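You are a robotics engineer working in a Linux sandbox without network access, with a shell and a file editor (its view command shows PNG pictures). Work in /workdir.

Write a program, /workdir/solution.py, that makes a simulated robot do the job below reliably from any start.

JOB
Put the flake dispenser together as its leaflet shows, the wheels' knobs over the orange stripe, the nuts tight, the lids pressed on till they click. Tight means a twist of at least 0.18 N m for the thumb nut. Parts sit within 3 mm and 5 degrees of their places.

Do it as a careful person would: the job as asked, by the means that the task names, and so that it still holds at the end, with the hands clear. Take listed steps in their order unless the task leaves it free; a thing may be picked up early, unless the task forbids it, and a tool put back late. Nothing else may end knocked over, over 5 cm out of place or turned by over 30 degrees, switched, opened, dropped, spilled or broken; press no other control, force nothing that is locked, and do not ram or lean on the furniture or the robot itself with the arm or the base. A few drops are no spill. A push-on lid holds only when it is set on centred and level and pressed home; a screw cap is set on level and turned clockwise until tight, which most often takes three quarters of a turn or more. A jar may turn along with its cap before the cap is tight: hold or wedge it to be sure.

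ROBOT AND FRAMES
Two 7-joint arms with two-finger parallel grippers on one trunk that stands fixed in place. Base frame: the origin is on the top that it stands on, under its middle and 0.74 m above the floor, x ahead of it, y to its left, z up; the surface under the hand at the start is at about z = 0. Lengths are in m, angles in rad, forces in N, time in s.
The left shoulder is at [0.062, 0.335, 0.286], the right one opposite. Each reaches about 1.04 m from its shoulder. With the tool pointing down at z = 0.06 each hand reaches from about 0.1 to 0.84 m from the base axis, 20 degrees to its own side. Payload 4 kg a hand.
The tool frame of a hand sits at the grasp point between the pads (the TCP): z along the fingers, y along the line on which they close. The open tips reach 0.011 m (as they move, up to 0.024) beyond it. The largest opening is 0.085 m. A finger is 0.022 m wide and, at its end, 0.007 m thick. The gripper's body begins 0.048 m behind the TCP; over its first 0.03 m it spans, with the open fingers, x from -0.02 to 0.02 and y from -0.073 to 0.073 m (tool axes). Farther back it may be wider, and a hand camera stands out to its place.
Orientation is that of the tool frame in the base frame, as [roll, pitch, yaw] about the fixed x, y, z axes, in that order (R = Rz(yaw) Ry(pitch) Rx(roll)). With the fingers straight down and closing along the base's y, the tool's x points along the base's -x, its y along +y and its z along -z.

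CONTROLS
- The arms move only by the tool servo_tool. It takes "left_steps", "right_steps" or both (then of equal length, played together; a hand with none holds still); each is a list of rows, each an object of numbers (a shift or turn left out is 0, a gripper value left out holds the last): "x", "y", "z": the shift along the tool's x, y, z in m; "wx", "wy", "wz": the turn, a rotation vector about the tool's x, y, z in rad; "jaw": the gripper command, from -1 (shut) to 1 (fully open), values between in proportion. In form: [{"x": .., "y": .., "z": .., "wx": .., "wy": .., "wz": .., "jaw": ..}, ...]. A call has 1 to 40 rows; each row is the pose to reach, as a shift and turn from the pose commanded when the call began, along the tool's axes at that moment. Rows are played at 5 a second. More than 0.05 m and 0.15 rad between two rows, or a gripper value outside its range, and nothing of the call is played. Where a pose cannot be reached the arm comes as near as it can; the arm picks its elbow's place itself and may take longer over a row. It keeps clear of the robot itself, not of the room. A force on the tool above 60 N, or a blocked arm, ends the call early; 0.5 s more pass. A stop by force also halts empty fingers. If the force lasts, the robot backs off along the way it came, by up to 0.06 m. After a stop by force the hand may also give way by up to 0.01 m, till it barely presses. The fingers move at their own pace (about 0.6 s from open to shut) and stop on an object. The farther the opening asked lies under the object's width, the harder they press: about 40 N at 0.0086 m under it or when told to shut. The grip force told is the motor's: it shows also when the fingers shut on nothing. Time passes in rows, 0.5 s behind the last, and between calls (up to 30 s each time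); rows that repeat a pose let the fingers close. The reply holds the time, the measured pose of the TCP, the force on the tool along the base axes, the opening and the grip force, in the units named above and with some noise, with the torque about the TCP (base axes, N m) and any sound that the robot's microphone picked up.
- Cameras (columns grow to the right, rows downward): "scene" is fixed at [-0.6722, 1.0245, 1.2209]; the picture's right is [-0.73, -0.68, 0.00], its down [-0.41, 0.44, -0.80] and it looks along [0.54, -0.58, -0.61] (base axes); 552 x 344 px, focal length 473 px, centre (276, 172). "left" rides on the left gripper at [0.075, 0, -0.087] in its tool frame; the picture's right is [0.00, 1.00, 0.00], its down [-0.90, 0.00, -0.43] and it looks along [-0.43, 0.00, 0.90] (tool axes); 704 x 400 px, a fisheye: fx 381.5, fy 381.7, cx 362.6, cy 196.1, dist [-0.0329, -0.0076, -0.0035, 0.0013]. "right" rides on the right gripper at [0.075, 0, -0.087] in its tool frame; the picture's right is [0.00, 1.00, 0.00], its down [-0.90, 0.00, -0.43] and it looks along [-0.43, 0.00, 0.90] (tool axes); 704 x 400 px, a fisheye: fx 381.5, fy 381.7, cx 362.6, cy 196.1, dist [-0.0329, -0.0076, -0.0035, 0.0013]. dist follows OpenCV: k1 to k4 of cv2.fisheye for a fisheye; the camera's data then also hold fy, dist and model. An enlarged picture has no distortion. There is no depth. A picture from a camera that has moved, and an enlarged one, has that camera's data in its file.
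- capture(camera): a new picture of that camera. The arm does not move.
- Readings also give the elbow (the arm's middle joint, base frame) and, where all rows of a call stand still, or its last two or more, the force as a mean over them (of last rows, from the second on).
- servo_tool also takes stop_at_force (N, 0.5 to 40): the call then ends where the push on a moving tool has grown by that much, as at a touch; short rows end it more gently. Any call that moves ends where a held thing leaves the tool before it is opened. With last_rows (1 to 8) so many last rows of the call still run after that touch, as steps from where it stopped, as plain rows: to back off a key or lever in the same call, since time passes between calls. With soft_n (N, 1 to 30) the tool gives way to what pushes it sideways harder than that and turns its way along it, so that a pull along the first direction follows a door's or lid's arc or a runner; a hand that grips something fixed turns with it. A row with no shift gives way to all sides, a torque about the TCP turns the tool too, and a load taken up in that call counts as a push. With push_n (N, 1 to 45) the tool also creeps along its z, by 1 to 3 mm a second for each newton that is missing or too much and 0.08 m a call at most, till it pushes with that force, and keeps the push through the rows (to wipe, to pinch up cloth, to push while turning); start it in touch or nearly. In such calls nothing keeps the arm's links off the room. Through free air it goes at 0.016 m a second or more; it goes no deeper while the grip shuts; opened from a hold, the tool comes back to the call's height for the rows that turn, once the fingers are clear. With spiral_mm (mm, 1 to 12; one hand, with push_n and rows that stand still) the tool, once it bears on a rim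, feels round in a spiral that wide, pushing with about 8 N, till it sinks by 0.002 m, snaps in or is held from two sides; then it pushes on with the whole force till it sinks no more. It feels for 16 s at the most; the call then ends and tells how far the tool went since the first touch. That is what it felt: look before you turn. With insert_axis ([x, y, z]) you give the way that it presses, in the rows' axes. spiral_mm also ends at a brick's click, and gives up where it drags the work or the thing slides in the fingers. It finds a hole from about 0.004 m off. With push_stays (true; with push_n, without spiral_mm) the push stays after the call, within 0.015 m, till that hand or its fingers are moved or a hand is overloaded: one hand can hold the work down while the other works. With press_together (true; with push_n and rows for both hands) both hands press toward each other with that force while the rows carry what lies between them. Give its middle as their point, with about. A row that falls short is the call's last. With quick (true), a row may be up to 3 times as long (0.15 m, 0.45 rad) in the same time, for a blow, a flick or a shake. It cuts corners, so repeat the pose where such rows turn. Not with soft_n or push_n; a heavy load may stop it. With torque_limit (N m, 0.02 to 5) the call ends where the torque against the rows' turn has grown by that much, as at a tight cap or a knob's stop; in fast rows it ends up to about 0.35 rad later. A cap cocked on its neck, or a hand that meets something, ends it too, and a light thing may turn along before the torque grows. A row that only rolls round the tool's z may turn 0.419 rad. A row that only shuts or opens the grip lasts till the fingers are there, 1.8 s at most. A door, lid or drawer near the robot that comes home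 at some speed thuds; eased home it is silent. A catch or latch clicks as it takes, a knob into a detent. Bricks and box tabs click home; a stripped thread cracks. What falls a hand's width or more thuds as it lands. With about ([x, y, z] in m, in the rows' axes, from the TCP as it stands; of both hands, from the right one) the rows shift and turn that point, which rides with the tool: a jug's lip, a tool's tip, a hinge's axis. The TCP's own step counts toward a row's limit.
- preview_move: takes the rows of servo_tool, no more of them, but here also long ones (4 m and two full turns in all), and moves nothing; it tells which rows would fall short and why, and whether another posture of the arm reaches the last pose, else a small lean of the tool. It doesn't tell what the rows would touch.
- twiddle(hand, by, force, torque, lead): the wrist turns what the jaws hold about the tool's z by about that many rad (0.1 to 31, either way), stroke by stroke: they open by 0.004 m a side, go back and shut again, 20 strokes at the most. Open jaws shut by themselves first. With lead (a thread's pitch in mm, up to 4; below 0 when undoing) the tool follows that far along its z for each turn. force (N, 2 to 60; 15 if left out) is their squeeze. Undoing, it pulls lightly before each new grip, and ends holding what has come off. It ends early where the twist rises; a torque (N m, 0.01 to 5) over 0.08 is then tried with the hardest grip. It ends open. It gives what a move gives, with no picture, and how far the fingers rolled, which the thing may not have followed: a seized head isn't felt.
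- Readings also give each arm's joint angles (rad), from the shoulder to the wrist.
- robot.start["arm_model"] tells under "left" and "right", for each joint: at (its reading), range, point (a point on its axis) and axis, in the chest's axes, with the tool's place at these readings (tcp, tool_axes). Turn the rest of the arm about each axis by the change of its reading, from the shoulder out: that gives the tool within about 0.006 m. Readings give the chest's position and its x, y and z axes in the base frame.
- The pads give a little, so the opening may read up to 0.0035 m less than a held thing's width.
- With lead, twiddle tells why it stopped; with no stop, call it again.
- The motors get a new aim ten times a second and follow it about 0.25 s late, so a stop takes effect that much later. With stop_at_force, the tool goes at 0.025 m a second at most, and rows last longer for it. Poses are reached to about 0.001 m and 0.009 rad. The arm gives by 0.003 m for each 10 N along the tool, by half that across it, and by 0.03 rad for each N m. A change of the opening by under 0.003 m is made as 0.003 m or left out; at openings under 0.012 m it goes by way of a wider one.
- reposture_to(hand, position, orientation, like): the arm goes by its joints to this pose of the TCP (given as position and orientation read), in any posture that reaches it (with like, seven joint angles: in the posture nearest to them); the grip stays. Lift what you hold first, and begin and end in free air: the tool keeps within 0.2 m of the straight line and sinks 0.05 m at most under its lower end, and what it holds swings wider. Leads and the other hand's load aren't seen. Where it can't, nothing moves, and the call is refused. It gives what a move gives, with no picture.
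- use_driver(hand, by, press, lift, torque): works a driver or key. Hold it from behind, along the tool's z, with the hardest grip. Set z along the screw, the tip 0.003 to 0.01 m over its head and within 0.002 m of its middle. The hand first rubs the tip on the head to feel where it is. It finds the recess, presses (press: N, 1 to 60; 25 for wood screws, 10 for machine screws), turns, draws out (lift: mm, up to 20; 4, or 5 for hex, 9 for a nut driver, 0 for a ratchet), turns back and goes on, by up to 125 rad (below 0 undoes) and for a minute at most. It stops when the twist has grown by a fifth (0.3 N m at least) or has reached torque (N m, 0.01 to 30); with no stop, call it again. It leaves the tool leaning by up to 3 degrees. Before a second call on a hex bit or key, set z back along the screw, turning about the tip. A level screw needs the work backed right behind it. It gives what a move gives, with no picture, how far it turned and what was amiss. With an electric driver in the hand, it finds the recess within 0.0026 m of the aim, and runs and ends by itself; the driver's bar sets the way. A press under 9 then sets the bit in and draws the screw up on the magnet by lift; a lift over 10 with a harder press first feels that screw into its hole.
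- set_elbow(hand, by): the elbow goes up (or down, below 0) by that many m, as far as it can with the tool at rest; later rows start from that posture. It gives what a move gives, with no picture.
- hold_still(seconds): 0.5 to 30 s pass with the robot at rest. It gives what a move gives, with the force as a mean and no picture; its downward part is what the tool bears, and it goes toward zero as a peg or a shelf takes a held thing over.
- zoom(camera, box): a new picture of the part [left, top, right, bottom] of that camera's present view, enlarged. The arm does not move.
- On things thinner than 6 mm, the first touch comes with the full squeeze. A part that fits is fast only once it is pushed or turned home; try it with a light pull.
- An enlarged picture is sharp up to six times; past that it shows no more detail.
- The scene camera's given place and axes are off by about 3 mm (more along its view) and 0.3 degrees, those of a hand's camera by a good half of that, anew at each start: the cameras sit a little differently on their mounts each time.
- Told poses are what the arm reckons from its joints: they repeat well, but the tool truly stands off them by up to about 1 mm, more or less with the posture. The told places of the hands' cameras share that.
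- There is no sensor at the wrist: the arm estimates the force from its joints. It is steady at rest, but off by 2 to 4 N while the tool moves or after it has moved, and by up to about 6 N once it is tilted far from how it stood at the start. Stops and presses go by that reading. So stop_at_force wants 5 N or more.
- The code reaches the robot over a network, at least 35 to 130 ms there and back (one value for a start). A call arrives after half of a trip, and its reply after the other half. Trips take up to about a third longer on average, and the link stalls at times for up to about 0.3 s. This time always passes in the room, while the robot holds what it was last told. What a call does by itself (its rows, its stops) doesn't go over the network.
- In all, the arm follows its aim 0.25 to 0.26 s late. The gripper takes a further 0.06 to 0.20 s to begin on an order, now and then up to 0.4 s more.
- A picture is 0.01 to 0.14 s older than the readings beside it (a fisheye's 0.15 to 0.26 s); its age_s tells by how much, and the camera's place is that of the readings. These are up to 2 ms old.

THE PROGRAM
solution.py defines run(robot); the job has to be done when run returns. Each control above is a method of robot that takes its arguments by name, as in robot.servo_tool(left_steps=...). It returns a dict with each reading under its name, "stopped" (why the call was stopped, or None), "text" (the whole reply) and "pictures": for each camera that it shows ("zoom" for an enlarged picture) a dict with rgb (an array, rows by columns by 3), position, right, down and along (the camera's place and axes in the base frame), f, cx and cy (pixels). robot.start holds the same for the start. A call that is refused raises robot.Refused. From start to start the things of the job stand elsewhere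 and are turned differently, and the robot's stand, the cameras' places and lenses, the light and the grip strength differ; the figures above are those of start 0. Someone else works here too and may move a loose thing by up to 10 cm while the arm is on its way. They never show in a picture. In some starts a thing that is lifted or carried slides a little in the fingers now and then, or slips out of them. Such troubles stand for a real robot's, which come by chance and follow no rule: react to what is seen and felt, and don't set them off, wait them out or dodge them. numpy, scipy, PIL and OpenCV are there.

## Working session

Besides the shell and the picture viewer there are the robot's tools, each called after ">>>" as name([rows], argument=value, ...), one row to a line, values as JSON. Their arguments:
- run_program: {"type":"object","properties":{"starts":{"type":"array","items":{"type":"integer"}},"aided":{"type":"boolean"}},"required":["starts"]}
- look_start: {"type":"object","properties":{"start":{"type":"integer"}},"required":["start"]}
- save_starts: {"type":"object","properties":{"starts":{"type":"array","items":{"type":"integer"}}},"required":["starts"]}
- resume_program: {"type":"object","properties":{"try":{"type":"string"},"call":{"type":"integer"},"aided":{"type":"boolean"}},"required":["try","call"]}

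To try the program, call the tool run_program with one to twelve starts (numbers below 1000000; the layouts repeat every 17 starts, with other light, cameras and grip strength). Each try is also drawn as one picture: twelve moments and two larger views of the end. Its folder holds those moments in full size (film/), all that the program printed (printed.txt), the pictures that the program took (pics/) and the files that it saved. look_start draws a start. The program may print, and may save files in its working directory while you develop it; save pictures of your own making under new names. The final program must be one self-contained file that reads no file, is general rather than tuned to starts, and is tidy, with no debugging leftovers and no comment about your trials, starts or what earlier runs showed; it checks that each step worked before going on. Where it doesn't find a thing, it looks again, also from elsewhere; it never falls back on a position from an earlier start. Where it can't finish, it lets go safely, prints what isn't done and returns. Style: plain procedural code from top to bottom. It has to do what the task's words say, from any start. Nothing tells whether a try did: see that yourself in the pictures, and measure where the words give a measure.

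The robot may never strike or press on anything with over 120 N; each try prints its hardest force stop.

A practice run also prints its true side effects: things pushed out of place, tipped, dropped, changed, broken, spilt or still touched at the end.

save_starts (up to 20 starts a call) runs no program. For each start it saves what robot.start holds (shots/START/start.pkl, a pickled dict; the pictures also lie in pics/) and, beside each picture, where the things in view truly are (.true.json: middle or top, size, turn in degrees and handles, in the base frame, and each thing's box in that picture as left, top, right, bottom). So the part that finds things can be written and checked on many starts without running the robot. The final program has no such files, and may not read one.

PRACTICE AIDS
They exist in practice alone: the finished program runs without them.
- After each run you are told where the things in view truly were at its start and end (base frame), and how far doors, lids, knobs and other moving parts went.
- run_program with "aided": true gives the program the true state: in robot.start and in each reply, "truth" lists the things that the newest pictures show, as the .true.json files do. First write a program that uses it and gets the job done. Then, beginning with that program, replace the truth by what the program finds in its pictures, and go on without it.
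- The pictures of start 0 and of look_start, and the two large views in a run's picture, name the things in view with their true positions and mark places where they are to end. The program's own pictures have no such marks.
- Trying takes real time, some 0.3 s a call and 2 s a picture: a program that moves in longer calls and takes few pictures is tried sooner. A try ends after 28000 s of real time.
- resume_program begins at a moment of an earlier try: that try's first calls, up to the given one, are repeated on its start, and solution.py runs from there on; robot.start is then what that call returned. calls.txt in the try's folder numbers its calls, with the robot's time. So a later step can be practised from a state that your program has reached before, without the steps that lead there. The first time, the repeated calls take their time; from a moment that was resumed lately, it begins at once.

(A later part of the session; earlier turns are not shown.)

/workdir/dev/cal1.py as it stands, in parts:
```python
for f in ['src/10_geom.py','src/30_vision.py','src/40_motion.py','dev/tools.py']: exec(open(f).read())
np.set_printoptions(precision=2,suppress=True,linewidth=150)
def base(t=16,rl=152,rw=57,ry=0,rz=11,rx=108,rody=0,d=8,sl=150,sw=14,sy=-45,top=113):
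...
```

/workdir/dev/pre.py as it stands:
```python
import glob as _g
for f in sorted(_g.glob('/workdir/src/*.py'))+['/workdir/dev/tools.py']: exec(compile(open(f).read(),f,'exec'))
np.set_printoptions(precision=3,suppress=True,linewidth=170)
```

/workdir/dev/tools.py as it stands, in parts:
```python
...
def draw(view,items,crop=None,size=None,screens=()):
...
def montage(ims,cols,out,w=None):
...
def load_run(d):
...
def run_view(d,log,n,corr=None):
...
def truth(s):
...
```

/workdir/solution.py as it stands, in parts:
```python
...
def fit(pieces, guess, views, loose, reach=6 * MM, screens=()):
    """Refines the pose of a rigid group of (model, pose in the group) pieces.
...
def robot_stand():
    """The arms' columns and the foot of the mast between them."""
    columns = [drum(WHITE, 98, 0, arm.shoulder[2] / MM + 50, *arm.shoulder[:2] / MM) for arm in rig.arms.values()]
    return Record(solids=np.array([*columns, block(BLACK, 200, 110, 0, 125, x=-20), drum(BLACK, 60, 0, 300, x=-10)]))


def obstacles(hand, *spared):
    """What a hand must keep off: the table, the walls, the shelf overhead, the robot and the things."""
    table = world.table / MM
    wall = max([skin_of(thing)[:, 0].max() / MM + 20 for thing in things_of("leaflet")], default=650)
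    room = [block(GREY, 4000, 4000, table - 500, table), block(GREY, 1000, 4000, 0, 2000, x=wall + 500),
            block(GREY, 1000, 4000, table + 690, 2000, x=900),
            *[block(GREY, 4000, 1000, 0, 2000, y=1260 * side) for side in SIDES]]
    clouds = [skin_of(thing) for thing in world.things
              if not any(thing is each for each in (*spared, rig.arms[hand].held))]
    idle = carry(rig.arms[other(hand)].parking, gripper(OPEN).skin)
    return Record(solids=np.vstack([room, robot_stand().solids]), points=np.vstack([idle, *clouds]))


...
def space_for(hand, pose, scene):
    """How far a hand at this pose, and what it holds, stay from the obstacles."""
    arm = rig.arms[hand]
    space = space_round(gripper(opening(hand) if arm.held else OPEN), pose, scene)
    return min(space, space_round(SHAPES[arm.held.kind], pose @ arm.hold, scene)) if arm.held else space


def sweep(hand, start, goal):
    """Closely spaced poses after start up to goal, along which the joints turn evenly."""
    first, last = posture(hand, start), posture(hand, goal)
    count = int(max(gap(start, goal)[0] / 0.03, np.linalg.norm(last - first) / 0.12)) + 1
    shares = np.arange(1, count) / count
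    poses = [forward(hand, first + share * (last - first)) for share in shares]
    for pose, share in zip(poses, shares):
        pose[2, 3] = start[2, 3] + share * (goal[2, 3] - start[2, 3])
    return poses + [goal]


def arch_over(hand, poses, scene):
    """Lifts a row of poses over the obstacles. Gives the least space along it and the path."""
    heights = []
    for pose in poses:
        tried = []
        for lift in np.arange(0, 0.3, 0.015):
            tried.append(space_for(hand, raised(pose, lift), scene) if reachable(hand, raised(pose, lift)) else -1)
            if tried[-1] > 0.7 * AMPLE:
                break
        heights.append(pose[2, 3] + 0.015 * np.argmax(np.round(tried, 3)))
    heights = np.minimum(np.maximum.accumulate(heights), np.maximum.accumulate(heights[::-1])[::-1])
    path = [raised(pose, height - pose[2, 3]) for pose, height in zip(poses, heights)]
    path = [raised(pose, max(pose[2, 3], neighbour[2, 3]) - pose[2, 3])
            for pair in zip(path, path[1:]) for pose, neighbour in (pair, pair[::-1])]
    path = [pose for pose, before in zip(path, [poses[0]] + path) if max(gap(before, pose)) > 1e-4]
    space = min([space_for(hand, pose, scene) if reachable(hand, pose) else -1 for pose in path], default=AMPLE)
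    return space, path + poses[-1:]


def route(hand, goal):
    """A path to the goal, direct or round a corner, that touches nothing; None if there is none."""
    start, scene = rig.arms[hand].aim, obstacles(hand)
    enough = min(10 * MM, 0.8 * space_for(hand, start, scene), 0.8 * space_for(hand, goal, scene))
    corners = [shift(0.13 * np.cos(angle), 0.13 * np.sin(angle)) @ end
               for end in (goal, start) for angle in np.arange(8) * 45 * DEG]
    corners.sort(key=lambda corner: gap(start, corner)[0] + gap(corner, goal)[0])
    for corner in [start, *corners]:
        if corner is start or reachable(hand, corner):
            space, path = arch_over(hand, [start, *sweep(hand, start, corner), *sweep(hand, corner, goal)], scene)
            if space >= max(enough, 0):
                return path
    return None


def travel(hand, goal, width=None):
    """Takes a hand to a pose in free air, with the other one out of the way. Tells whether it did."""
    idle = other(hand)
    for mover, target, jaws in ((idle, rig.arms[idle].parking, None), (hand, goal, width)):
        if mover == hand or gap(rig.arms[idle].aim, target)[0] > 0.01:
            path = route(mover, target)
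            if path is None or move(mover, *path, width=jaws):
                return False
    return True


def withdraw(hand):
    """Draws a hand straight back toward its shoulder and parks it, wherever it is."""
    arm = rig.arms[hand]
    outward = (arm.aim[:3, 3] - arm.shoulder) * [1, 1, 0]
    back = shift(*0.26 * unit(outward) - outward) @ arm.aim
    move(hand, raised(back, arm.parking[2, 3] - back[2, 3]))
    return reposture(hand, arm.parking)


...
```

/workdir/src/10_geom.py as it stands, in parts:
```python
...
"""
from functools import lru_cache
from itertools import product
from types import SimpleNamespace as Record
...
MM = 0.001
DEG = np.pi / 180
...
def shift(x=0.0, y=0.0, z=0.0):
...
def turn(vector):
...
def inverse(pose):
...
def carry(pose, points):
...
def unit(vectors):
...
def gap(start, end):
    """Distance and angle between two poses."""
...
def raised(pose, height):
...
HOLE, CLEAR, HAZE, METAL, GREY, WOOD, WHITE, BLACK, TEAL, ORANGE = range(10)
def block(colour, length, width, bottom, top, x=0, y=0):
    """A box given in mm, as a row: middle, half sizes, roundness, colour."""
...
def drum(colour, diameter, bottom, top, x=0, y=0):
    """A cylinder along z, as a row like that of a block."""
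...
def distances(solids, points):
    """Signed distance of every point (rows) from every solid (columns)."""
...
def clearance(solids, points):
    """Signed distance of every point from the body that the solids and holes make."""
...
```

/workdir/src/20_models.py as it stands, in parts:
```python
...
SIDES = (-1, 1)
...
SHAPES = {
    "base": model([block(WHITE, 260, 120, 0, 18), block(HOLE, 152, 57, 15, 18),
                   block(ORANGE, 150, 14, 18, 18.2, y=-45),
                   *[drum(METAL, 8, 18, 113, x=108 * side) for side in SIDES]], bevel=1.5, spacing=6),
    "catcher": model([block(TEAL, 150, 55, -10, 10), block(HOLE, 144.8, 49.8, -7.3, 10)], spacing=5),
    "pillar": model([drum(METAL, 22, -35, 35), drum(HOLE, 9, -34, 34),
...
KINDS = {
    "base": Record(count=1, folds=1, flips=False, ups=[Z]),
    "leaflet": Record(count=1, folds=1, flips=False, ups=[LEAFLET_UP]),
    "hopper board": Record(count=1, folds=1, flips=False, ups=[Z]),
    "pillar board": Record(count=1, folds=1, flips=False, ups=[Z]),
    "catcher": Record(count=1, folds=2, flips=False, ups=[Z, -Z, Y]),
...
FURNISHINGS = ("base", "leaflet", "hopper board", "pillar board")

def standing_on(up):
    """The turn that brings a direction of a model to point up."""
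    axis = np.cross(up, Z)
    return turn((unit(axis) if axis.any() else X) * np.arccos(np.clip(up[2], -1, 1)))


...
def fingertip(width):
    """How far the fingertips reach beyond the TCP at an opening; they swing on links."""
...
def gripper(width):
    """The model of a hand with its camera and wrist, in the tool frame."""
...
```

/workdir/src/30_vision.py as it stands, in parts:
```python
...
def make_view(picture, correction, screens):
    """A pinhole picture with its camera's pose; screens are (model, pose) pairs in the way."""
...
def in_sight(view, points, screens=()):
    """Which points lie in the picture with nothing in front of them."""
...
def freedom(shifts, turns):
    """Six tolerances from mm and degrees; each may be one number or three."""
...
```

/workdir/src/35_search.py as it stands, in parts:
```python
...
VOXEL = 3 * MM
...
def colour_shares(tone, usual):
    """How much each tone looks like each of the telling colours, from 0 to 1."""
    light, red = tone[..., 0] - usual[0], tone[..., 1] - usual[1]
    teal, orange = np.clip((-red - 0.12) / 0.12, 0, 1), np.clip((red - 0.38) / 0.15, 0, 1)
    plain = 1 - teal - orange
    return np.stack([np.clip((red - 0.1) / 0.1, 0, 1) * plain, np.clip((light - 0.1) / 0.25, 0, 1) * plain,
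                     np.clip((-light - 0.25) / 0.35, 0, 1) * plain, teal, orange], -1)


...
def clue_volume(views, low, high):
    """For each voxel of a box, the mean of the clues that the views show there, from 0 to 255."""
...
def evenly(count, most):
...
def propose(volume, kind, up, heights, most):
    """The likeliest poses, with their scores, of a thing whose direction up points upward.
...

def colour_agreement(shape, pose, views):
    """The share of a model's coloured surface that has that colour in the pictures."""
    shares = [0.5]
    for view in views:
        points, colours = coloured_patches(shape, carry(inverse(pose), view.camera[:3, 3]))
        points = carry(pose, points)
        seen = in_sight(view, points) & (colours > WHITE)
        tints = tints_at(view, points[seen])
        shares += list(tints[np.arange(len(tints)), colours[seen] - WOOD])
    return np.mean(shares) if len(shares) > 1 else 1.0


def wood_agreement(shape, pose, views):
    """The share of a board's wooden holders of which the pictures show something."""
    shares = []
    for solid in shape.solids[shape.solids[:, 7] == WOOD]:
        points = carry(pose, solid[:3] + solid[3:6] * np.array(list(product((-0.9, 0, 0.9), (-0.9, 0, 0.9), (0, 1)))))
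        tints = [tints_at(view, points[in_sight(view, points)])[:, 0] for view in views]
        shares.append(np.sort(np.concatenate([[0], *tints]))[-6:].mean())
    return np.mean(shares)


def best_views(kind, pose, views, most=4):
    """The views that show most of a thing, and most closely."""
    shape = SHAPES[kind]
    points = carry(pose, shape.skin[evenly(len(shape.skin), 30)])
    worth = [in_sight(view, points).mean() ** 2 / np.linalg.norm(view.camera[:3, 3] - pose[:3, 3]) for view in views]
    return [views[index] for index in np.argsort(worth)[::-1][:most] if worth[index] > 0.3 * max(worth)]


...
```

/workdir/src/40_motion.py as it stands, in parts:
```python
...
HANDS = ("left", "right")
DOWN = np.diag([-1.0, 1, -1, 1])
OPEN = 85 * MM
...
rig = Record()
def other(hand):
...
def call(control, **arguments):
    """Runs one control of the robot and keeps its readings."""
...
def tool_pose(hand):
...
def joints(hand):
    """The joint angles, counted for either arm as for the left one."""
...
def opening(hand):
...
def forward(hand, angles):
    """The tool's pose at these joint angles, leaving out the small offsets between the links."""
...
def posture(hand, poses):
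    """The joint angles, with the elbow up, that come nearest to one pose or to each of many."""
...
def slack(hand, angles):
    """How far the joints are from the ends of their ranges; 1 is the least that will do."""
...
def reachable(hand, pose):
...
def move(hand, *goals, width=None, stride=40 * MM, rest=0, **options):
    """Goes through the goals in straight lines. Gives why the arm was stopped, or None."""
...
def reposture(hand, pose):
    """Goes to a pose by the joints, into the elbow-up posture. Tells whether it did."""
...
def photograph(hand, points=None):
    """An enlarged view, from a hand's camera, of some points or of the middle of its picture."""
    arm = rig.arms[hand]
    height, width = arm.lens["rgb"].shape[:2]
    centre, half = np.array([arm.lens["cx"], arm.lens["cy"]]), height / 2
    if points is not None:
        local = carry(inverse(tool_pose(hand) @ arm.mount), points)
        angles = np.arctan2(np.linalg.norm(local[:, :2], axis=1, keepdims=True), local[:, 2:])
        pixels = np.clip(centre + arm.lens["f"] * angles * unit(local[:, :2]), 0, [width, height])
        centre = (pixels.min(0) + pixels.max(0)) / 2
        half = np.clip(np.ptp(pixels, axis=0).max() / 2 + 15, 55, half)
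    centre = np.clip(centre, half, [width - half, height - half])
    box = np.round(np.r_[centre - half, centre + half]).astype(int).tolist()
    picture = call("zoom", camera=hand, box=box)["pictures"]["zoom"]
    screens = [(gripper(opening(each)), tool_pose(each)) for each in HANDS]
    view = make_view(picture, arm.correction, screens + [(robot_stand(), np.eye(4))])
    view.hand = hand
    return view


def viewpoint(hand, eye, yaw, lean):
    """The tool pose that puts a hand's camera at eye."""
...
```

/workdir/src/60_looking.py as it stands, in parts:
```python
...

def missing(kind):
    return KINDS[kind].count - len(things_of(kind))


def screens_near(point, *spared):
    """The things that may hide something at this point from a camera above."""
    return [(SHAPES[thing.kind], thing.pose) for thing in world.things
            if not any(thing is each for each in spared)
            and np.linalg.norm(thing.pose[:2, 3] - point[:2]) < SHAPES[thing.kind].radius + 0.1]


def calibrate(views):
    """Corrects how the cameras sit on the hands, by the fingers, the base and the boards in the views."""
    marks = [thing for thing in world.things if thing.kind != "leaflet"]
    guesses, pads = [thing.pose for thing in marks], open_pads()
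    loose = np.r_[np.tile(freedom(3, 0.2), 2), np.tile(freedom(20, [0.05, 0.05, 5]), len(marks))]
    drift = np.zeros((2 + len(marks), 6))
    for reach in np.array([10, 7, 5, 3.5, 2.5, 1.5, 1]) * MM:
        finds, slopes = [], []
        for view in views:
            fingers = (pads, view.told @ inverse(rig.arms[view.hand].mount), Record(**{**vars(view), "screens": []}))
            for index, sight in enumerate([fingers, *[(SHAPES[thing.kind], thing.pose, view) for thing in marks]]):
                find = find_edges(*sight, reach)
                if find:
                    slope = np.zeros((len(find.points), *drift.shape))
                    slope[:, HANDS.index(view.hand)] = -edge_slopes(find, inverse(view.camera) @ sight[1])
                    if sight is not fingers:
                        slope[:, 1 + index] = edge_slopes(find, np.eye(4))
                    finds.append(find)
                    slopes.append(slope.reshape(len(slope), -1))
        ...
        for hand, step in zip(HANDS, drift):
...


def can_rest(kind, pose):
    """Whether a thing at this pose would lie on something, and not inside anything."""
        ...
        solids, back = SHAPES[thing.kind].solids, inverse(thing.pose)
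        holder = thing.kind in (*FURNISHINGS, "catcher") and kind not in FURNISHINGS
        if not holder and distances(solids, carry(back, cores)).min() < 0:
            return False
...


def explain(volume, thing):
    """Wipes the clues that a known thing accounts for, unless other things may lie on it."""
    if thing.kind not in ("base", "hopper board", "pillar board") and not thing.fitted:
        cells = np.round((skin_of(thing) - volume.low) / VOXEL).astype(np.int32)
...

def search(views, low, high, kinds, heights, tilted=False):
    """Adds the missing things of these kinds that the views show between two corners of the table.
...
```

View /workdir/v/a.png

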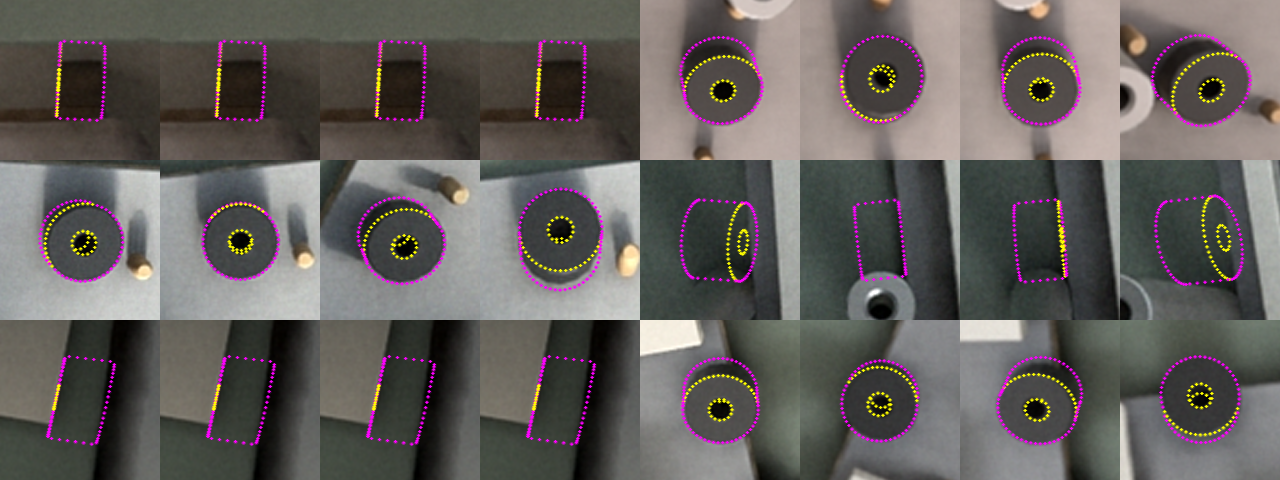

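```bash
cd /workdir && python3 - <<'E'
import re
def sub(f,a,b):
    s=open(f).read(); assert s.count(a)==1,(f,a,s.count(a)); open(f,'w').write(s.replace(a,b))
sub('src/10_geom.py','from functools import lru_cache\n','from dataclasses import dataclass\nfrom functools import lru_cache\n')
sub('src/35_search.py','np.clip((-light - 0.25) / 0.35, 0, 1) * plain','np.clip((0.15 - light) / 0.4, 0, 1) * plain')
s=open('src/35_search.py').read()
s=s[:s.index('def best_views')]+'''def share_in_sight(kind, pose, view, screens=()):
    skin = SHAPES[kind].skin
    return in_sight(view, carry(pose, skin[evenly(len(skin), 30)]), screens).mean()


def best_views(kind, pose, views, most=4):
    """The views that show most of a thing, and most closely."""
    worth = [share_in_sight(kind, pose, view) ** 2 / gap(view.camera, pose)[0] for view in views]
    return [views[index] for index in np.argsort(worth)[::-1][:most] if worth[index] > 0.3 * max(worth)]


def match(kind, guess, views, loose, reach, screens=()):
    """Fits a thing to the views, with its freedom along the room's axes. Gives its pose and a score from 0 to 1."""
    shape, place = SHAPES[kind], shift(*guess[:3, 3])
    facing = inverse(place) @ guess
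    place, score = fit([(shape, facing)], place, views, loose, reach, screens)
    colouring = wood_agreement if "board" in kind else colour_agreement
    return place @ facing, score * (0.3 + 0.7 * colouring(shape, place @ facing, views, screens))


def levelled(kind, pose):
    """The nearest pose in which a thing lies flat."""
    ups = np.vstack([carry(same, np.array(KINDS[kind].ups)) for same in symmetries(kind)])
    return pose @ inverse(standing_on(pose[2, :3], onto=ups[np.argmax(ups @ pose[2, :3])]))


def settle(kind, guess, views, reach=7 * MM, screens=()):
    """Fits a thing that lies about: flat, unless the views clearly show it tilted. Gives its pose and score."""
    views, flat = best_views(kind, guess, views), freedom(8, [0.01, 0.01, 15])
    if kind in FURNISHINGS:
        return match(kind, guess, views, flat, reach, screens)
    pose, score = match(kind, guess, views, freedom(8, 15), reach, screens)
    if not KINDS[kind].folds:
        pose = pose @ turn(Z * np.arctan2(pose[2, 1], pose[2, 0]))
    if score > 0.3 and gap(pose, levelled(kind, pose))[1] < 20 * DEG:
        level = match(kind, levelled(kind, pose), views, flat, 3 * MM, screens)
        if level[1] > score - 0.05:
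            return level
    return pose, score


'''
s=s.replace('def colour_agreement(shape, pose, views):','def colour_agreement(shape, pose, views, screens):').replace('seen = in_sight(view, points) & (colours > WHITE)','seen = in_sight(view, points, screens) & (colours > WHITE)')
s=s.replace('def wood_agreement(shape, pose, views):','def wood_agreement(shape, pose, views, screens):').replace('points[in_sight(view, points)])[:, 0]','points[in_sight(view, points, screens)])[:, 0]')
open('src/35_search.py','w').write(s)
sub('src/20_models.py','''def standing_on(up):
    """The turn that brings a direction of a model to point up."""
    axis = np.cross(up, Z)
    return turn((unit(axis) if axis.any() else X) * np.arccos(np.clip(up[2], -1, 1)))
''','''def standing_on(up, onto=Z):
    """The turn that brings a direction of a model to point up."""
    axis = np.cross(up, onto)
    return turn((unit(axis) if axis.any() else X) * np.arccos(np.clip(up @ onto, -1, 1)))


@lru_cache(maxsize=None)
def symmetries(kind):
    """The turns that leave a thing looking the same."""
    folds = KINDS[kind].folds or 24
    return np.array([turn(X * np.pi * flip) @ turn(Z * 2 * np.pi * fold / folds)
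                     for flip in range(1 + KINDS[kind].flips) for fold in range(folds)])


def leaning_ups(kind):
    """The directions of a model that may point up when it leans on something."""
    traits = KINDS[kind]
    arcs = [(side, end) for side in (X, Y)[:1 + (traits.folds == 2)] for end in (Z, -Z)[:2 - traits.flips]]
    return [unit(first + slope * second) for first, second in arcs + [(X, Y)] * (traits.folds > 0)
            for slope in (0.4, 1, 2.5)]
''')
E
cat > src/50_routes.py <<'E'
# ---------------------------------------------------------------- moving without touching anything

AMPLE = 40 * MM
world = Record(things=[], table=0.0, empty_spots=[])


@dataclass(eq=False)
class Thing:
    """Something on the table. Once it is built in, seat is its place in the frame of the dispenser's base."""
    kind: str
    pose: np.ndarray
    seat: np.ndarray = None


def things_of(kind):
    return [thing for thing in world.things if thing.kind == kind]


def skin_of(thing):
    return carry(thing.pose, SHAPES[thing.kind].skin)


def robot_stand():
    """The arms' columns and the foot of the mast between them."""
    solids = [block(BLACK, 200, 110, 0, 125, x=-20), drum(BLACK, 60, 0, 300, x=-10)]
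    for x, y, z in (arm.shoulder / MM for arm in rig.arms.values()):
        solids += [drum(WHITE, 98, 0, z + 50, x, y), block(BLACK, 98, 98, -10, 0, x, y)]
    return Record(solids=np.array(solids))


def obstacles(hand, *spared):
    """What a hand must keep off: the table, the walls, the shelf overhead, the robot and the things."""
    table = world.table / MM
    wall = max([skin_of(thing)[:, 0].max() / MM + 20 for thing in things_of("leaflet")], default=650)
    room = [block(GREY, 4000, 4000, table - 500, table), block(GREY, 1000, 4000, 0, 2000, x=wall + 500),
            block(GREY, 1000, 4000, table + 690, 2000, x=900),
            *[block(GREY, 4000, 1000, 0, 2000, y=1260 * side) for side in SIDES]]
    clouds = [skin_of(thing) for thing in world.things if thing not in spared]
    idle = carry(rig.arms[other(hand)].parking, gripper(OPEN).skin)
    points = np.vstack([idle, *clouds])
    return Record(solids=np.vstack([room, robot_stand().solids]), points=points[points[:, 2] > world.table + 2 * MM])


def space_round(shape, pose, scene, ample=AMPLE):
    """How far a body stays from the obstacles, up to what is ample."""
    local = carry(inverse(pose), scene.points)
    for axis in range(3):
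        line = shape.skin[:, axis]
        local = local[(local[:, axis] > line.min() - ample) & (local[:, axis] < line.max() + ample)]
    return min(clearance(shape.solids, local).min(initial=ample),
               distances(scene.solids, carry(pose, shape.skin)).min())


def space_for(hand, pose, scene):
    """How far a hand at this pose, and what it holds, stay from the obstacles."""
    arm = rig.arms[hand]
    space = space_round(gripper(opening(hand)), pose, scene)
    return min(space, space_round(SHAPES[arm.held], pose @ arm.hold, scene)) if arm.held else space


def sweep(hand, start, goal):
    """Closely spaced poses after start up to goal, along which the joints turn evenly."""
    first, last = posture(hand, start), posture(hand, goal)
    count = int(max(gap(start, goal)[0] / 0.03, np.linalg.norm(last - first) / 0.12)) + 1
    shares = np.arange(1, count) / count
    poses = [forward(hand, first + share * (last - first)) for share in shares]
    for pose, share in zip(poses, shares):
        pose[2, 3] = start[2, 3] + share * (goal[2, 3] - start[2, 3])
    return poses + [goal]


def arch_over(hand, poses, scene):
    """Lifts a row of poses over the obstacles. Gives the least space along it and the path."""
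    heights = []
    for pose in poses:
        tried = []
        for lift in np.arange(0, 0.3, 0.015):
            tried.append(space_for(hand, raised(pose, lift), scene) if reachable(hand, raised(pose, lift)) else -1)
            if tried[-1] > 0.7 * AMPLE:
                break
        heights.append(pose[2, 3] + 0.015 * np.argmax(np.round(tried, 3)))
    heights = np.minimum(np.maximum.accumulate(heights), np.maximum.accumulate(heights[::-1])[::-1])
    path = [raised(pose, height - pose[2, 3]) for pose, height in zip(poses, heights)]
    path = [raised(pose, max(pose[2, 3], neighbour[2, 3]) - pose[2, 3])
            for pair in zip(path, path[1:]) for pose, neighbour in (pair, pair[::-1])]
    path = [pose for pose, before in zip(path, [poses[0]] + path) if max(gap(before, pose)) > 1e-4]
    space = min([space_for(hand, pose, scene) if reachable(hand, pose) else -1 for pose in path], default=AMPLE)
    return space, path + poses[-1:]


def route(hand, goal):
    """A path to the goal, direct or round a corner, that touches nothing; None if there is none."""
    start, scene = rig.arms[hand].aim, obstacles(hand)
    enough = min(10 * MM, 0.8 * space_for(hand, start, scene), 0.8 * space_for(hand, goal, scene))
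    corners = [shift(0.13 * np.cos(angle), 0.13 * np.sin(angle)) @ end
               for end in (goal, start) for angle in np.arange(8) * 45 * DEG]
    corners.sort(key=lambda corner: gap(start, corner)[0] + gap(corner, goal)[0])
    for corner in [start, *corners] if space_for(hand, goal, scene) > 0 else []:
        if corner is start or reachable(hand, corner):
            space, path = arch_over(hand, [start, *sweep(hand, start, corner), *sweep(hand, corner, goal)], scene)
            if space >= max(enough, 0):
                return path
    return None


def park(hand):
    """Takes a hand out of the way. Tells whether it is there."""
    arm = rig.arms[hand]
    return gap(arm.aim, arm.parking)[0] < 0.01 or follow(hand, route(hand, arm.parking))


def follow(hand, path):
    if path is None or move(hand, *path):
        return False
    if abs(joints(hand)[2]) > 0.5:
        call("set_elbow", hand=hand, by=0.15)
    return True


def travel(hand, goal):
    """Takes a hand to a pose in free air, with the other one out of the way. Tells whether it did."""
    return park(other(hand)) and follow(hand, route(hand, goal))


def withdraw(hand):
    """Draws a hand straight back toward its shoulder and parks it, wherever it is."""
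    arm = rig.arms[hand]
    outward = (arm.aim[:3, 3] - arm.shoulder) * [1, 1, 0]
    back = shift(*0.26 * unit(outward) - outward) @ arm.aim
    move(hand, raised(back, arm.parking[2, 3] - back[2, 3]))
    return reposture(hand, arm.parking)


E
python3 - <<'E'
def sub(f,a,b):
    s=open(f).read(); assert s.count(a)==1,(f,a,s.count(a)); open(f,'w').write(s.replace(a,b))
sub('/workdir/src/40_motion.py','''    view = make_view(picture''','''    screens += [(SHAPES[rig.arms[each].held], tool_pose(each) @ rig.arms[each].hold)
                for each in HANDS if rig.arms[each].held]
    view = make_view(picture''')
f='/workdir/src/60_looking.py'
s=open(f).read()
s=s.replace('''            if not any(thing is each for each in spared)
            and np.linalg.norm''','''            if thing not in spared and np.linalg.norm''')
s=s.replace('''def missing(kind):''','''# From where the left camera surveys the table: x, y, z, and the hand's yaw and lean in degrees.
SURVEY = [(0.27, 0.52, 0.41, 90, 20), (0.27, 0.32, 0.41, 90, 20), (0.27, 0.12, 0.41, 90, 20),
          (0.20, 0.02, 0.39, 30, 5), (0.33, 0.12, 0.36, 100, 5), (0.45, -0.02, 0.38, 185, 5),
          (0.45, 0.12, 0.41, 90, 20), (0.45, 0.32, 0.41, 90, 20), (0.45, 0.52, 0.41, 90, 20)]
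TABLE_CORNERS = (0.05, -0.68), (0.72, 0.68)
SEEN = 0.3


def assembly():
    """The base and the parts that are built in."""
    return things_of("base") + [thing for thing in world.things if thing.seat is not None]


def loose_parts(*kinds):
    return [thing for thing in world.things
            if thing.seat is None and thing.kind in (kinds or KINDS) and thing.kind not in FURNISHINGS]


def forget(*things):
    world.things = [thing for thing in world.things if thing not in things]


def missing(kind):''')
s=s.replace('return KINDS[kind].count - len(things_of(kind))','return KINDS[kind].count - len(things_of(kind)) - sum(arm.held == kind for arm in rig.arms.values())')
s=s.replace('marks = [thing for thing in world.things if thing.kind != "leaflet"]','marks = [thing for thing in world.things if thing.kind in ("base", "hopper board", "pillar board")]')
s=s.replace('and not thing.fitted:','and thing.seat is None:')
s=s.replace('''        holder = thing.kind in (*FURNISHINGS, "catcher") and kind not in FURNISHINGS
''','''        holder = (thing.kind in (*FURNISHINGS, "catcher") or thing.seat is not None) \\
            and kind not in (*FURNISHINGS, thing.kind)
''')
s=s[:s.index('def search')]+'''def search(views, corners, kinds, heights, leaning=False):
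    """Adds the missing things of these kinds that the views show between two corners of the table.

    heights bounds how far above the table they may rest.
    """
    heights = world.table + np.array(heights)
    volume = clue_volume(views, [*corners[0], heights[0] - VOXEL], [*corners[1], heights[1] + 0.13])
    for thing in world.things:
        explain(volume, thing)
    for kind in filter(missing, kinds):
        most = 2 if kind in FURNISHINGS else missing(kind) + 3
        guesses = [guess for up in KINDS[kind].ups for _, guess in propose(volume, kind, up, heights, most)]
        if "board" in kind:
            guesses = [guess @ turn(Z * quarter * 90 * DEG) for guess in guesses for quarter in range(4)]
        elif leaning and kind not in FURNISHINGS:
            others = [found for up in leaning_ups(kind) for found in propose(volume, kind, up, heights, most)]
            guesses += [guess for _, guess in sorted(others, key=lambda found: -found[0])[:15]]
        fits = [settle(kind, guess, views, screens=screens_near(guess[:3, 3])) for guess in guesses]
        for pose, score in sorted(fits, key=lambda found: -found[1]):
            ruled_out = sum(kind == tried and gap(pose, spot)[0] < 0.015 for tried, spot in world.empty_spots) > 1
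            if missing(kind) and score > SEEN and len(best_views(kind, pose, views)) > 1 \\
                    and can_rest(kind, pose) and not ruled_out:
                world.things.append(Thing(kind, pose))
                explain(volume, world.things[-1])


def survey():
    """Views of the whole table."""
    views = []
    for hand, (x, y, z, yaw, lean) in product(HANDS, SURVEY):
        side = rig.arms[hand].side
        if travel(hand, viewpoint(hand, (x, side * y, z), side * yaw * DEG, lean * DEG)):
            views.append(photograph(hand))
    return views


def take_stock(views):
    """Finds the table, the furnishings and the parts in the first survey, and calibrates the cameras."""
    search(views, TABLE_CORNERS, FURNISHINGS, (-0.02, 0.01))
    calibrate(views)
    world.table = np.median([thing.pose[2, 3] for thing in world.things if thing.kind != "leaflet"] or [0])
    search(views, TABLE_CORNERS, KINDS, (-MM, 24 * MM))


def look_round(point, height, hand=None):
    """Views of a point from three sides, if possible with this hand's camera."""
    tours = []
    for each, yaw in product(HANDS, np.arange(12) * 30 * DEG):
        facing = shift(*point) @ turn(Z * yaw)
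        poses = np.array([viewpoint(each, carry(facing, height * np.array(eye)), yaw, lean * DEG)
                          for *eye, lean in ((0.05, 0.33, 1, 18), (-0.42, 0, 0.95, 0), (0.05, -0.33, 1, 18))])
        angles = posture(each, poses)
        if slack(each, angles).min() > 1:
            effort = np.linalg.norm(angles[1] - posture(each, rig.arms[each].aim)) + abs(angles[1, 6])
            tours.append((effort + 5 * (each != hand), each, poses))
    for _, each, poses in sorted(tours, key=lambda tour: tour[0]):
        scene = obstacles(each)
        if all(space_for(each, pose, scene) > 12 * MM for pose in poses):
            around = point + 0.5 * height * np.array([X, Y, -X, -Y])
            return [photograph(each, around) for pose in poses if travel(each, pose)]
    return look_round(point, height + 0.04, hand) if point[2] + height < 0.45 else []


def review(views):
    """Updates the loose parts and boards that the views show. Gives the parts that are gone, now forgotten."""
    gone = []
    for thing in things_of("hopper board") + things_of("pillar board") + loose_parts():
        screens = screens_near(thing.pose[:3, 3], thing)
        showing = [view for view in views if share_in_sight(thing.kind, thing.pose, view, screens) > 0.5]
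        if len(showing) >= min(2, max(len(views), 1)):
            pose, score = settle(thing.kind, thing.pose, showing, 5 * MM, screens)
            if score < SEEN and thing.kind not in FURNISHINGS:
                gone.append(thing)
            elif score > SEEN and len(showing) > 1:
                thing.pose = pose
    forget(*gone)
    world.empty_spots += [(thing.kind, thing.pose) for thing in gone]
    return gone


def find_near(point):
    """Looks for the missing things round a point of the table."""
    views = look_round(np.r_[point[:2], world.table], 0.38)
    near = [skin_of(thing)[:, 2].max() for thing in world.things
            if thing.kind != "leaflet" and np.linalg.norm(thing.pose[:2, 3] - point[:2]) < 0.15]
    if views:
        search(views, (point[:2] - 0.18, point[:2] + 0.18), KINDS, (-MM, max(near + [0.02]) - world.table), True)


def find_anywhere():
    """Looks over the whole table again."""
    views = survey()
    review(views)
    search(views, TABLE_CORNERS, KINDS, (-MM, 24 * MM), True)


def shift_assembly(parts, change):
    for part in parts:
        part.pose = change @ part.pose


def track_assembly(views):
    """Refines where the dispenser stands. Tells whether the views show it about where it was."""
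    parts = assembly()
    before = parts[0].pose
    pieces = [(SHAPES[part.kind], inverse(before) @ part.pose) for part in parts]
    pose, score = fit(pieces, before, views, freedom([4, 4, 0.02], [0.005, 0.005, 2]))
    if score > SEEN:
        shift_assembly(parts, pose @ inverse(before))
    return score > SEEN


def find_assembly():
    """Finds the dispenser after it has been moved. Tells whether it did."""
    base, *parts = assembly()
    views = look_round(base.pose[:3, 3], 0.4)
    forget(base, *parts)
    search(views, (base.pose[:2, 3] - 0.28, base.pose[:2, 3] + 0.28), ["base"], (-MM, MM))
    found = things_of("base")
    forget(*found)
    world.things += [base, *parts]
    if found:
        shift_assembly([base, *parts], found[0].pose @ inverse(base.pose))
    return track_assembly(views)


'''
open(f,'w').write(s)
E
cat > src/70_plan.py <<'E'
# ---------------------------------------------------------------- choosing how to take a part

# Where each kind may be gripped: x and z of the middle between the pads and the width there, in mm,
# and the angle in degrees from the model's y to the line on which the pads close.
GRIPS = {
    "catcher": [(x, 3, 55, 0) for x in (0, -25, 25, -50, 50)],
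    "pillar": [(0, z, 22, 0) for z in (20, 0, -20)],
    "plate": [(x, 2.5, 56, 0) for x in (0, -25, 25, -50, 50)],
    "nut": [(0, 4, 28, 0)],
    "chute": [(0, z, 52, angle) for z in (22, 9) for angle in (0, 90)],
    "wheel": [(0, -35, 31, 0), (0, 6, 35, 0)],
    "hopper": [(0, z, 59, 0) for z in (28, 0)],
    "lid": [(0, 9, 22, 0), (0, -2, 60, 0)],
}
# How far off that middle the pads may sit, how far their tips reach past it (mm), and the cost of that.
BITES = [(0, 14, 0), (0, 9, 0.4), (0, 5, 1.5), (6, 7, 1.8), (-6, 7, 1.8)]
RELEASE = 9 * MM


@lru_cache(maxsize=None)
def grasps_of(kind):
    """All ways to hold a kind: the tool's poses in the model's frame, the widths and the costs."""
    found = []
    for (rank, (x, z, width, angle)), (aside, bite, cost), pitch in product(
            enumerate(GRIPS[kind]), BITES, np.arange(24) * 15 * DEG):
        pose = (shift(x * MM, 0, z * MM) @ turn(Z * angle * DEG) @ DOWN @ turn(Y * pitch)
                @ shift(aside * MM, 0, bite * MM - fingertip(width * MM)))
        if distances(gripper((width + 4) * MM).solids, carry(inverse(pose), SHAPES[kind].skin)).min() > 1.2 * MM:
            found.append((pose, width * MM, cost + 0.5 * rank))
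    return [np.array(column) for column in zip(*found)]


def awkwardness(hand, poses, most_tilt):
    """The cost of tool poses by their tilt and by the arm's posture; inf where they will not do."""
    tilt, angles = np.arccos(np.clip(-poses[..., 2, 2], -1, 1)), posture(hand, poses)
    spare = slack(hand, angles)
    cost = 8 * (tilt / most_tilt) ** 2 + 0.05 * angles[..., 6] ** 2 + 1 / np.maximum(spare, 1) \
        + 3 * (angles[..., 5] < 0.35)
    return np.where((spare > 1) & (tilt < most_tilt) & (np.abs(angles[..., 5]) > 0.2), cost, np.inf)


def way_in(hand, pose, spreads, width, scene, closed_scene, lift):
    """The best way for open jaws along the tool's z to a pose, from which closed ones go straight up.

    Gives its cost (inf if there is none), the pose where it begins and the opening to use.
    """
    best = Record(cost=np.inf)
    closed = space_round(gripper(width), pose, closed_scene, 10 * MM)
    if closed < MM or not reachable(hand, raised(pose, lift)):
        return best
    closed = min(closed, *[space_round(gripper(width), raised(pose, share * lift), closed_scene, 10 * MM)
                           for share in (0.3, 1)])
    for spread_by in spreads:
        jaws, space, start = min(width + spread_by, OPEN), closed, None
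        for back in np.array([0, 15, 35, 55, 72, 90]) * MM:
            here = space_round(gripper(jaws), pose @ shift(z=-back), scene, 10 * MM)
            if here < (MM if back < 0.04 else space) or not reachable(hand, pose @ shift(z=-back)):
                break
            space, start = min(space, here), pose @ shift(z=-back)
        if space >= MM and start is not None and gap(start, pose)[0] > 0.03:
            cost = (3 * MM / space) ** 2 + 0.02 / gap(start, pose)[0] + 8 * MM / spread_by
            if cost < best.cost:
                best = Record(cost=cost, start=start, jaws=jaws, pose=pose)
    return best


def plan_transfer(thing, targets, depth, most_tilt):
    """Chooses a hand, a grasp and one of the targets, to which the thing is lowered from depth above.

    most_tilt bounds the tool's tilt at the target. Gives None if nothing fits.
    """
    holds, widths, costs = grasps_of(thing.kind)
    poses = [ends[None] @ holds[:, None] for ends in (thing.pose @ symmetries(thing.kind), targets)]
    guessed = [np.array([awkwardness(hand, end, tilt) for hand in HANDS])
               for end, tilt in zip(poses, (80 * DEG, most_tilt))]
    checked = [np.full(cost.shape, np.inf) for cost in guessed]
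    scenes = [(obstacles(hand), obstacles(hand, thing)) for hand in HANDS]
    ways = {}
    for doubt in 1 + 0.015 * np.arange(3000):
        hopes = [np.minimum(guess + doubt, check) for guess, check in zip(guessed, checked)]
        totals = costs + hopes[0].min(2) + hopes[1].min(2)
        if np.isinf(totals.min()):
            break
        arm, grasp = np.unravel_index(totals.argmin(), totals.shape)
        choices = [(end, arm, grasp, hopes[end][arm, grasp].argmin()) for end in (0, 1)]
        if all(choice in ways for choice in choices):
            return Record(hand=HANDS[arm], width=widths[grasp], hold=inverse(holds[grasp]), cost=totals.min(),
                          source=ways[choices[0]], target=ways[choices[1]])
        end, *index = next(choice for choice in choices if choice not in ways)
        way = way_in(HANDS[arm], poses[end][grasp, index[2]], [RELEASE] if end else [20 * MM, 8 * MM], widths[grasp],
                     scenes[arm][end], scenes[arm][1], depth + 0.03 if end else 0.1)
        ways[(end, *index)] = way
        checked[end][tuple(index)] = guessed[end][tuple(index)] + way.cost
        guessed[end][tuple(index)] = np.inf
    return None


def free_spots(thing):
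    """Some places on the bare table, among the furnishings, with room for a thing."""
    clouds = [skin_of(each)[::5, :2] for each in world.things if each.kind in FURNISHINGS]
    region = cv2.convexHull(np.vstack([*clouds, *[arm.shoulder[:2] for arm in rig.arms.values()]]).astype(np.float32))
    grid = np.array([(x, y, world.table) for x in np.arange(0.16, 0.56, 0.02) for y in np.arange(-0.5, 0.5, 0.02)
                     if cv2.pointPolygonTest(region, (x, y), True) > 0])
    space = np.min([clearance(SHAPES[each.kind].solids, carry(inverse(each.pose), grid))
                    for each in world.things if each is not thing], axis=0)
    space = np.minimum(space, clearance(robot_stand().solids, grid) - 0.06)
    spots = []
    for index in np.argsort(-space):
        if space[index] > min(SHAPES[thing.kind].radius, 0.03) + 0.01 \
                and all(np.linalg.norm(grid[index] - spot) > 0.07 for spot in spots):
            spots.append(grid[index])
    return spots[:8]


def resting_poses(thing, ups):
    """Poses in which a thing could be put down clear of the others, with one of these directions up."""
    shape, scene = SHAPES[thing.kind], obstacles(HANDS[0], thing)
    scene.solids = robot_stand().solids
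    poses = [raised(shift(*spot), -(shape.skin @ up).min()) @ turn(Z * yaw) @ standing_on(up)
             for spot, up, yaw in product(free_spots(thing), ups, np.arange(12) * 30 * DEG)]
    return np.array([pose for pose in poses if space_round(shape, pose, scene) > 20 * MM]).reshape(-1, 4, 4)


E
cat > dev/detect.py <<'E'
exec(open('dev/pre.py').read())
for a in sys.argv[1:]:
  d=a if '/' in a else sorted(glob.glob(f'runs/01[01]_start{a}'))[-1]; s=int(d.split('start')[1]); st,log=load_run(d); tr=truth(s); world.things=[]; world.table=0
  views=[run_view(d,log,n+1) for n,e in enumerate(log) if 'pic' in e][:18]
  t=time.time(); take_stock(views); t=time.time()-t
  out=['%d'%s]
  for x in world.things:
        ctr=carry(x.pose,SHAPES[x.kind].middle); dd=min([np.linalg.norm(ctr-y['centre']) for y in tr if y['kind']==x.kind] or [-.001])
        sc=match(x.kind,x.pose,best_views(x.kind,x.pose,views),freedom(1,1),0,screens_near(ctr,x))[1]
        tl=gap(x.pose,levelled(x.kind,x.pose))[1]/DEG
        out.append('%s%.2f%s%s'%(x.kind[:3],sc,'' if dd<.0025 else ' BAD%.0f'%(dd*1000),' t%.0f'%tl if tl>.5 else ''))
  print(' '.join(out),[k for k in KINDS if missing(k)],round(t),flush=True)
  pickle.dump(({h:rig.arms[h].correction for h in HANDS},[(x.kind,x.pose) for x in world.things],world.table),open(d+'/found.pkl','wb'))
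E
export OMP_NUM_THREADS=1 OPENBLAS_NUM_THREADS=1; (python3 dev/detect.py 5 14 27 0 6 8 > /tmp/o1 2>&1 &  python3 dev/detect.py 9 10 11 13 15 16 > /tmp/o2 2>&1; wait); cat /tmp/o1 /tmp/o2
```

```text
5 bas0.70 lea0.21 BAD15 hop0.66 pil0.56 cat0.73 pla0.80 chu0.78 chu0.74 lid0.87 lid0.86 whe0.76 whe0.73 nut0.69 nut0.67 hop0.72 hop0.72 pil0.68 pil0.64 [] 52
14 bas0.77 lea0.39 BAD7 hop0.60 pil0.54 cat0.78 pla0.90 chu0.75 chu0.68 lid0.85 lid0.76 whe0.80 whe0.72 nut0.75 nut0.50 BAD197 hop0.70 hop0.65 BAD3 pil0.82 pil0.81 [] 50
27 bas0.75 lea0.56 hop0.59 pil0.63 cat0.74 pla0.85 chu0.81 chu0.79 lid0.84 lid0.66 whe0.74 whe0.69 nut0.66 nut0.57 hop0.75 hop0.73 pil0.78 pil0.63 [] 48
0 bas0.78 lea0.48 BAD10 hop0.52 pil0.66 cat0.78 pla0.93 chu0.67 chu0.65 lid0.86 lid0.82 whe0.76 whe0.76 nut0.81 nut0.80 hop0.72 hop0.64 pil0.85 pil0.83 [] 48
6 bas0.74 lea0.50 BAD12 hop0.69 pil0.66 cat0.85 pla0.95 chu0.75 chu0.75 BAD3 lid0.88 lid0.88 whe0.79 whe0.77 nut0.85 nut0.84 hop0.74 hop0.72 pil0.80 pil0.78 [] 47
8 bas0.77 lea0.54 BAD4 hop0.63 pil0.48 cat0.80 pla0.83 chu0.79 chu0.78 lid0.87 lid0.80 whe0.75 whe0.68 nut0.79 nut0.75 hop0.71 hop0.56 BAD5 t8 pil0.73 pil0.72 [] 48
9 bas0.74 lea0.50 BAD4 hop0.64 pil0.64 cat0.80 pla0.88 chu0.71 chu0.66 lid0.83 lid0.74 t13 whe0.70 whe0.67 nut0.80 nut0.78 hop0.71 hop0.66 BAD5 pil0.76 pil0.74 [] 52
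10 bas0.83 lea0.66 BAD5 hop0.59 pil0.63 cat0.80 pla0.93 chu0.79 chu0.73 lid0.86 lid0.79 whe0.75 whe0.72 nut0.79 nut0.67 BAD3 hop0.77 hop0.77 pil0.78 pil0.77 [] 50
11 bas0.75 hop0.58 pil0.61 lea0.73 BAD8 cat0.70 pla0.90 chu0.78 chu0.68 lid0.87 lid0.86 whe0.72 t14 whe0.69 BAD3 nut0.65 nut0.61 hop0.78 BAD4 hop0.70 pil0.76 pil0.70 [] 52
13 bas0.60 lea0.29 BAD4 hop0.60 pil0.49 cat0.74 pla0.78 chu0.79 chu0.69 lid0.81 lid0.79 whe0.79 whe0.78 nut0.70 nut0.69 hop0.77 hop0.76 pil0.61 BAD3 pil0.55 [] 46
15 bas0.76 lea0.15 hop0.69 pil0.57 cat0.73 pla0.83 chu0.74 chu0.69 lid0.85 lid0.83 whe0.79 whe0.77 nut0.74 nut0.71 hop0.69 hop0.63 pil0.77 pil0.72 [] 47
16 bas0.80 lea0.17 BAD19 hop0.51 pil0.71 cat0.83 pla0.89 chu0.75 chu0.71 lid0.87 lid0.79 whe0.77 whe0.75 nut0.81 nut0.77 hop0.72 hop0.68 pil0.77 pil0.76 [] 47
```

```bash
cd /workdir && python3 - <<'E'
def sub(f,a,b):
    s=open(f).read(); assert s.count(a)==1,(f,a,s.count(a)); open(f,'w').write(s.replace(a,b))
sub('src/35_search.py','return match(kind, guess, views, flat, reach, screens)','return match(kind, guess, views, freedom(8, 1) if kind == "leaflet" else flat, reach, screens)')
E
cat >> dev/tools.py <<'E'
def load_found(d):
    st,log=load_run(d); corr,things,world.table=pickle.load(open(d+'/found.pkl','rb'))
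    world.things=[Thing(*x) for x in things]
    for h in HANDS: rig.arms[h].correction=corr[h]; rig.arms[h].aim=rig.arms[h].parking
    return st,log,corr
E
cat > dev/sub.py <<'E'
def sub(f,a,b):
    import glob
    f=glob.glob('/workdir/src/%s*'%f)[0] if '/' not in f else f
    s=open(f).read(); assert s.count(a)==1,(f,a,s.count(a)); open(f,'w').write(s.replace(a,b))
def redef(f,name,text):
    import glob,re
    f=glob.glob('/workdir/src/%s*'%f)[0]
    s=open(f).read(); m=re.search(r'^def %s\(.*?\n\n\n'%name,s,re.S|re.M); assert m,name
    open(f,'w').write(s[:m.start()]+(text.strip('\n')+'\n\n\n' if text else '')+s[m.end():])
E
cat > /tmp/n.py <<'E'
exec(open('dev/pre.py').read())
ims=[]
for s in (14,27,10,11):
  d=f'runs/010_start{s}'; st,log,corr=load_found(d)
  views=[run_view(d,log,n+1,corr) for n,e in enumerate(log) if 'pic' in e]
  x=max([x for x in truth(s) if x['kind']=='nut'],key=lambda x:x['tilt'])
  c=np.array(x['centre']); 
  vol=clue_volume(views,[*c[:2]-.15,world.table-.004],[*c[:2]+.15,.15])
  print([(round(sc,2),round(gap(g,shift(*c))[0]*1000)) for sc,g in propose(vol,'nut',Z,world.table+np.array([-.001,.024]),15)])
  q,sc=max([settle('nut',shift(*c)@turn(Z*a)@turn(X*x['tilt']*DEG),views) for a in np.arange(8)*.785],key=lambda r:r[1])
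  print(x['centre'],x['tilt'],q[:3,3],np.arccos(abs(q[2,2]))/DEG,sc)
  for v in (best_views('nut',q,views)*4)[:4]: ims.append(draw(v,[(SHAPES['nut'],q)] if len(ims)%2 else [],(q[:3,3],.03),160))
montage(ims,8,'v/a.png')
E
python3 /tmp/n.py
```

```text
[(np.float64(0.47), 10), (np.float64(0.33), 176), (np.float64(0.33), 158), (np.float64(0.31), 146), (np.float64(0.29), 157), (np.float64(0.29), 69), (np.float64(0.29), 130), (np.float64(0.29), 181), (np.float64(0.29), 107), (np.float64(0.27), 84), (np.float64(0.25), 123), (np.float64(0.25), 32), (np.float64(0.24), 104), (np.float64(0.24), 118), (np.float64(0.24), 167)]
[0.232, 0.431, 0.001] 14 [0.232 0.431 0.001] 15.20877350361935 0.5128512671166934
[(np.float64(0.69), 54), (np.float64(0.59), 5), (np.float64(0.5), 138), (np.float64(0.43), 19), (np.float64(0.4), 71), (np.float64(0.39), 94), (np.float64(0.39), 126), (np.float64(0.37), 71), (np.float64(0.36), 51), (np.float64(0.33), 153), (np.float64(0.33), 193), (np.float64(0.32), 141), (np.float64(0.32), 25), (np.float64(0.31), 63), (np.float64(0.31), 182)]
[0.263, 0.048, 0.008] 51 [0.263 0.048 0.009] 52.3836811284068 0.6200173854338312
[(np.float64(0.71), 57), (np.float64(0.63), 6), (np.float64(0.49), 146), (np.float64(0.4), 63), (np.float64(0.4), 20), (np.float64(0.39), 78), (np.float64(0.37), 37), (np.float64(0.37), 96), (np.float64(0.36), 123), (np.float64(0.35), 130), (np.float64(0.33), 34), (np.float64(0.33), 76), (np.float64(0.33), 128), (np.float64(0.32), 71), (np.float64(0.32), 29)]
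[0.322, 0.143, 0.011] 51 [0.323 0.143 0.01 ] 51.668173265251646 0.6966235581101206
[(np.float64(0.68), 1), (np.float64(0.52), 116), (np.float64(0.48), 19), (np.float64(0.46), 113), (np.float64(0.46), 127), (np.float64(0.45), 28), (np.float64(0.45), 108), (np.float64(0.45), 140), (np.float64(0.44), 72), (np.float64(0.44), 165), (np.float64(0.44), 56), (np.float64(0.44), 31), (np.float64(0.43), 153), (np.float64(0.43), 90), (np.float64(0.42), 55)]
[0.324, 0.24, 0.006] 13 [0.325 0.239 0.004] 8.872676000826597e-06 0.6311955706924297
```

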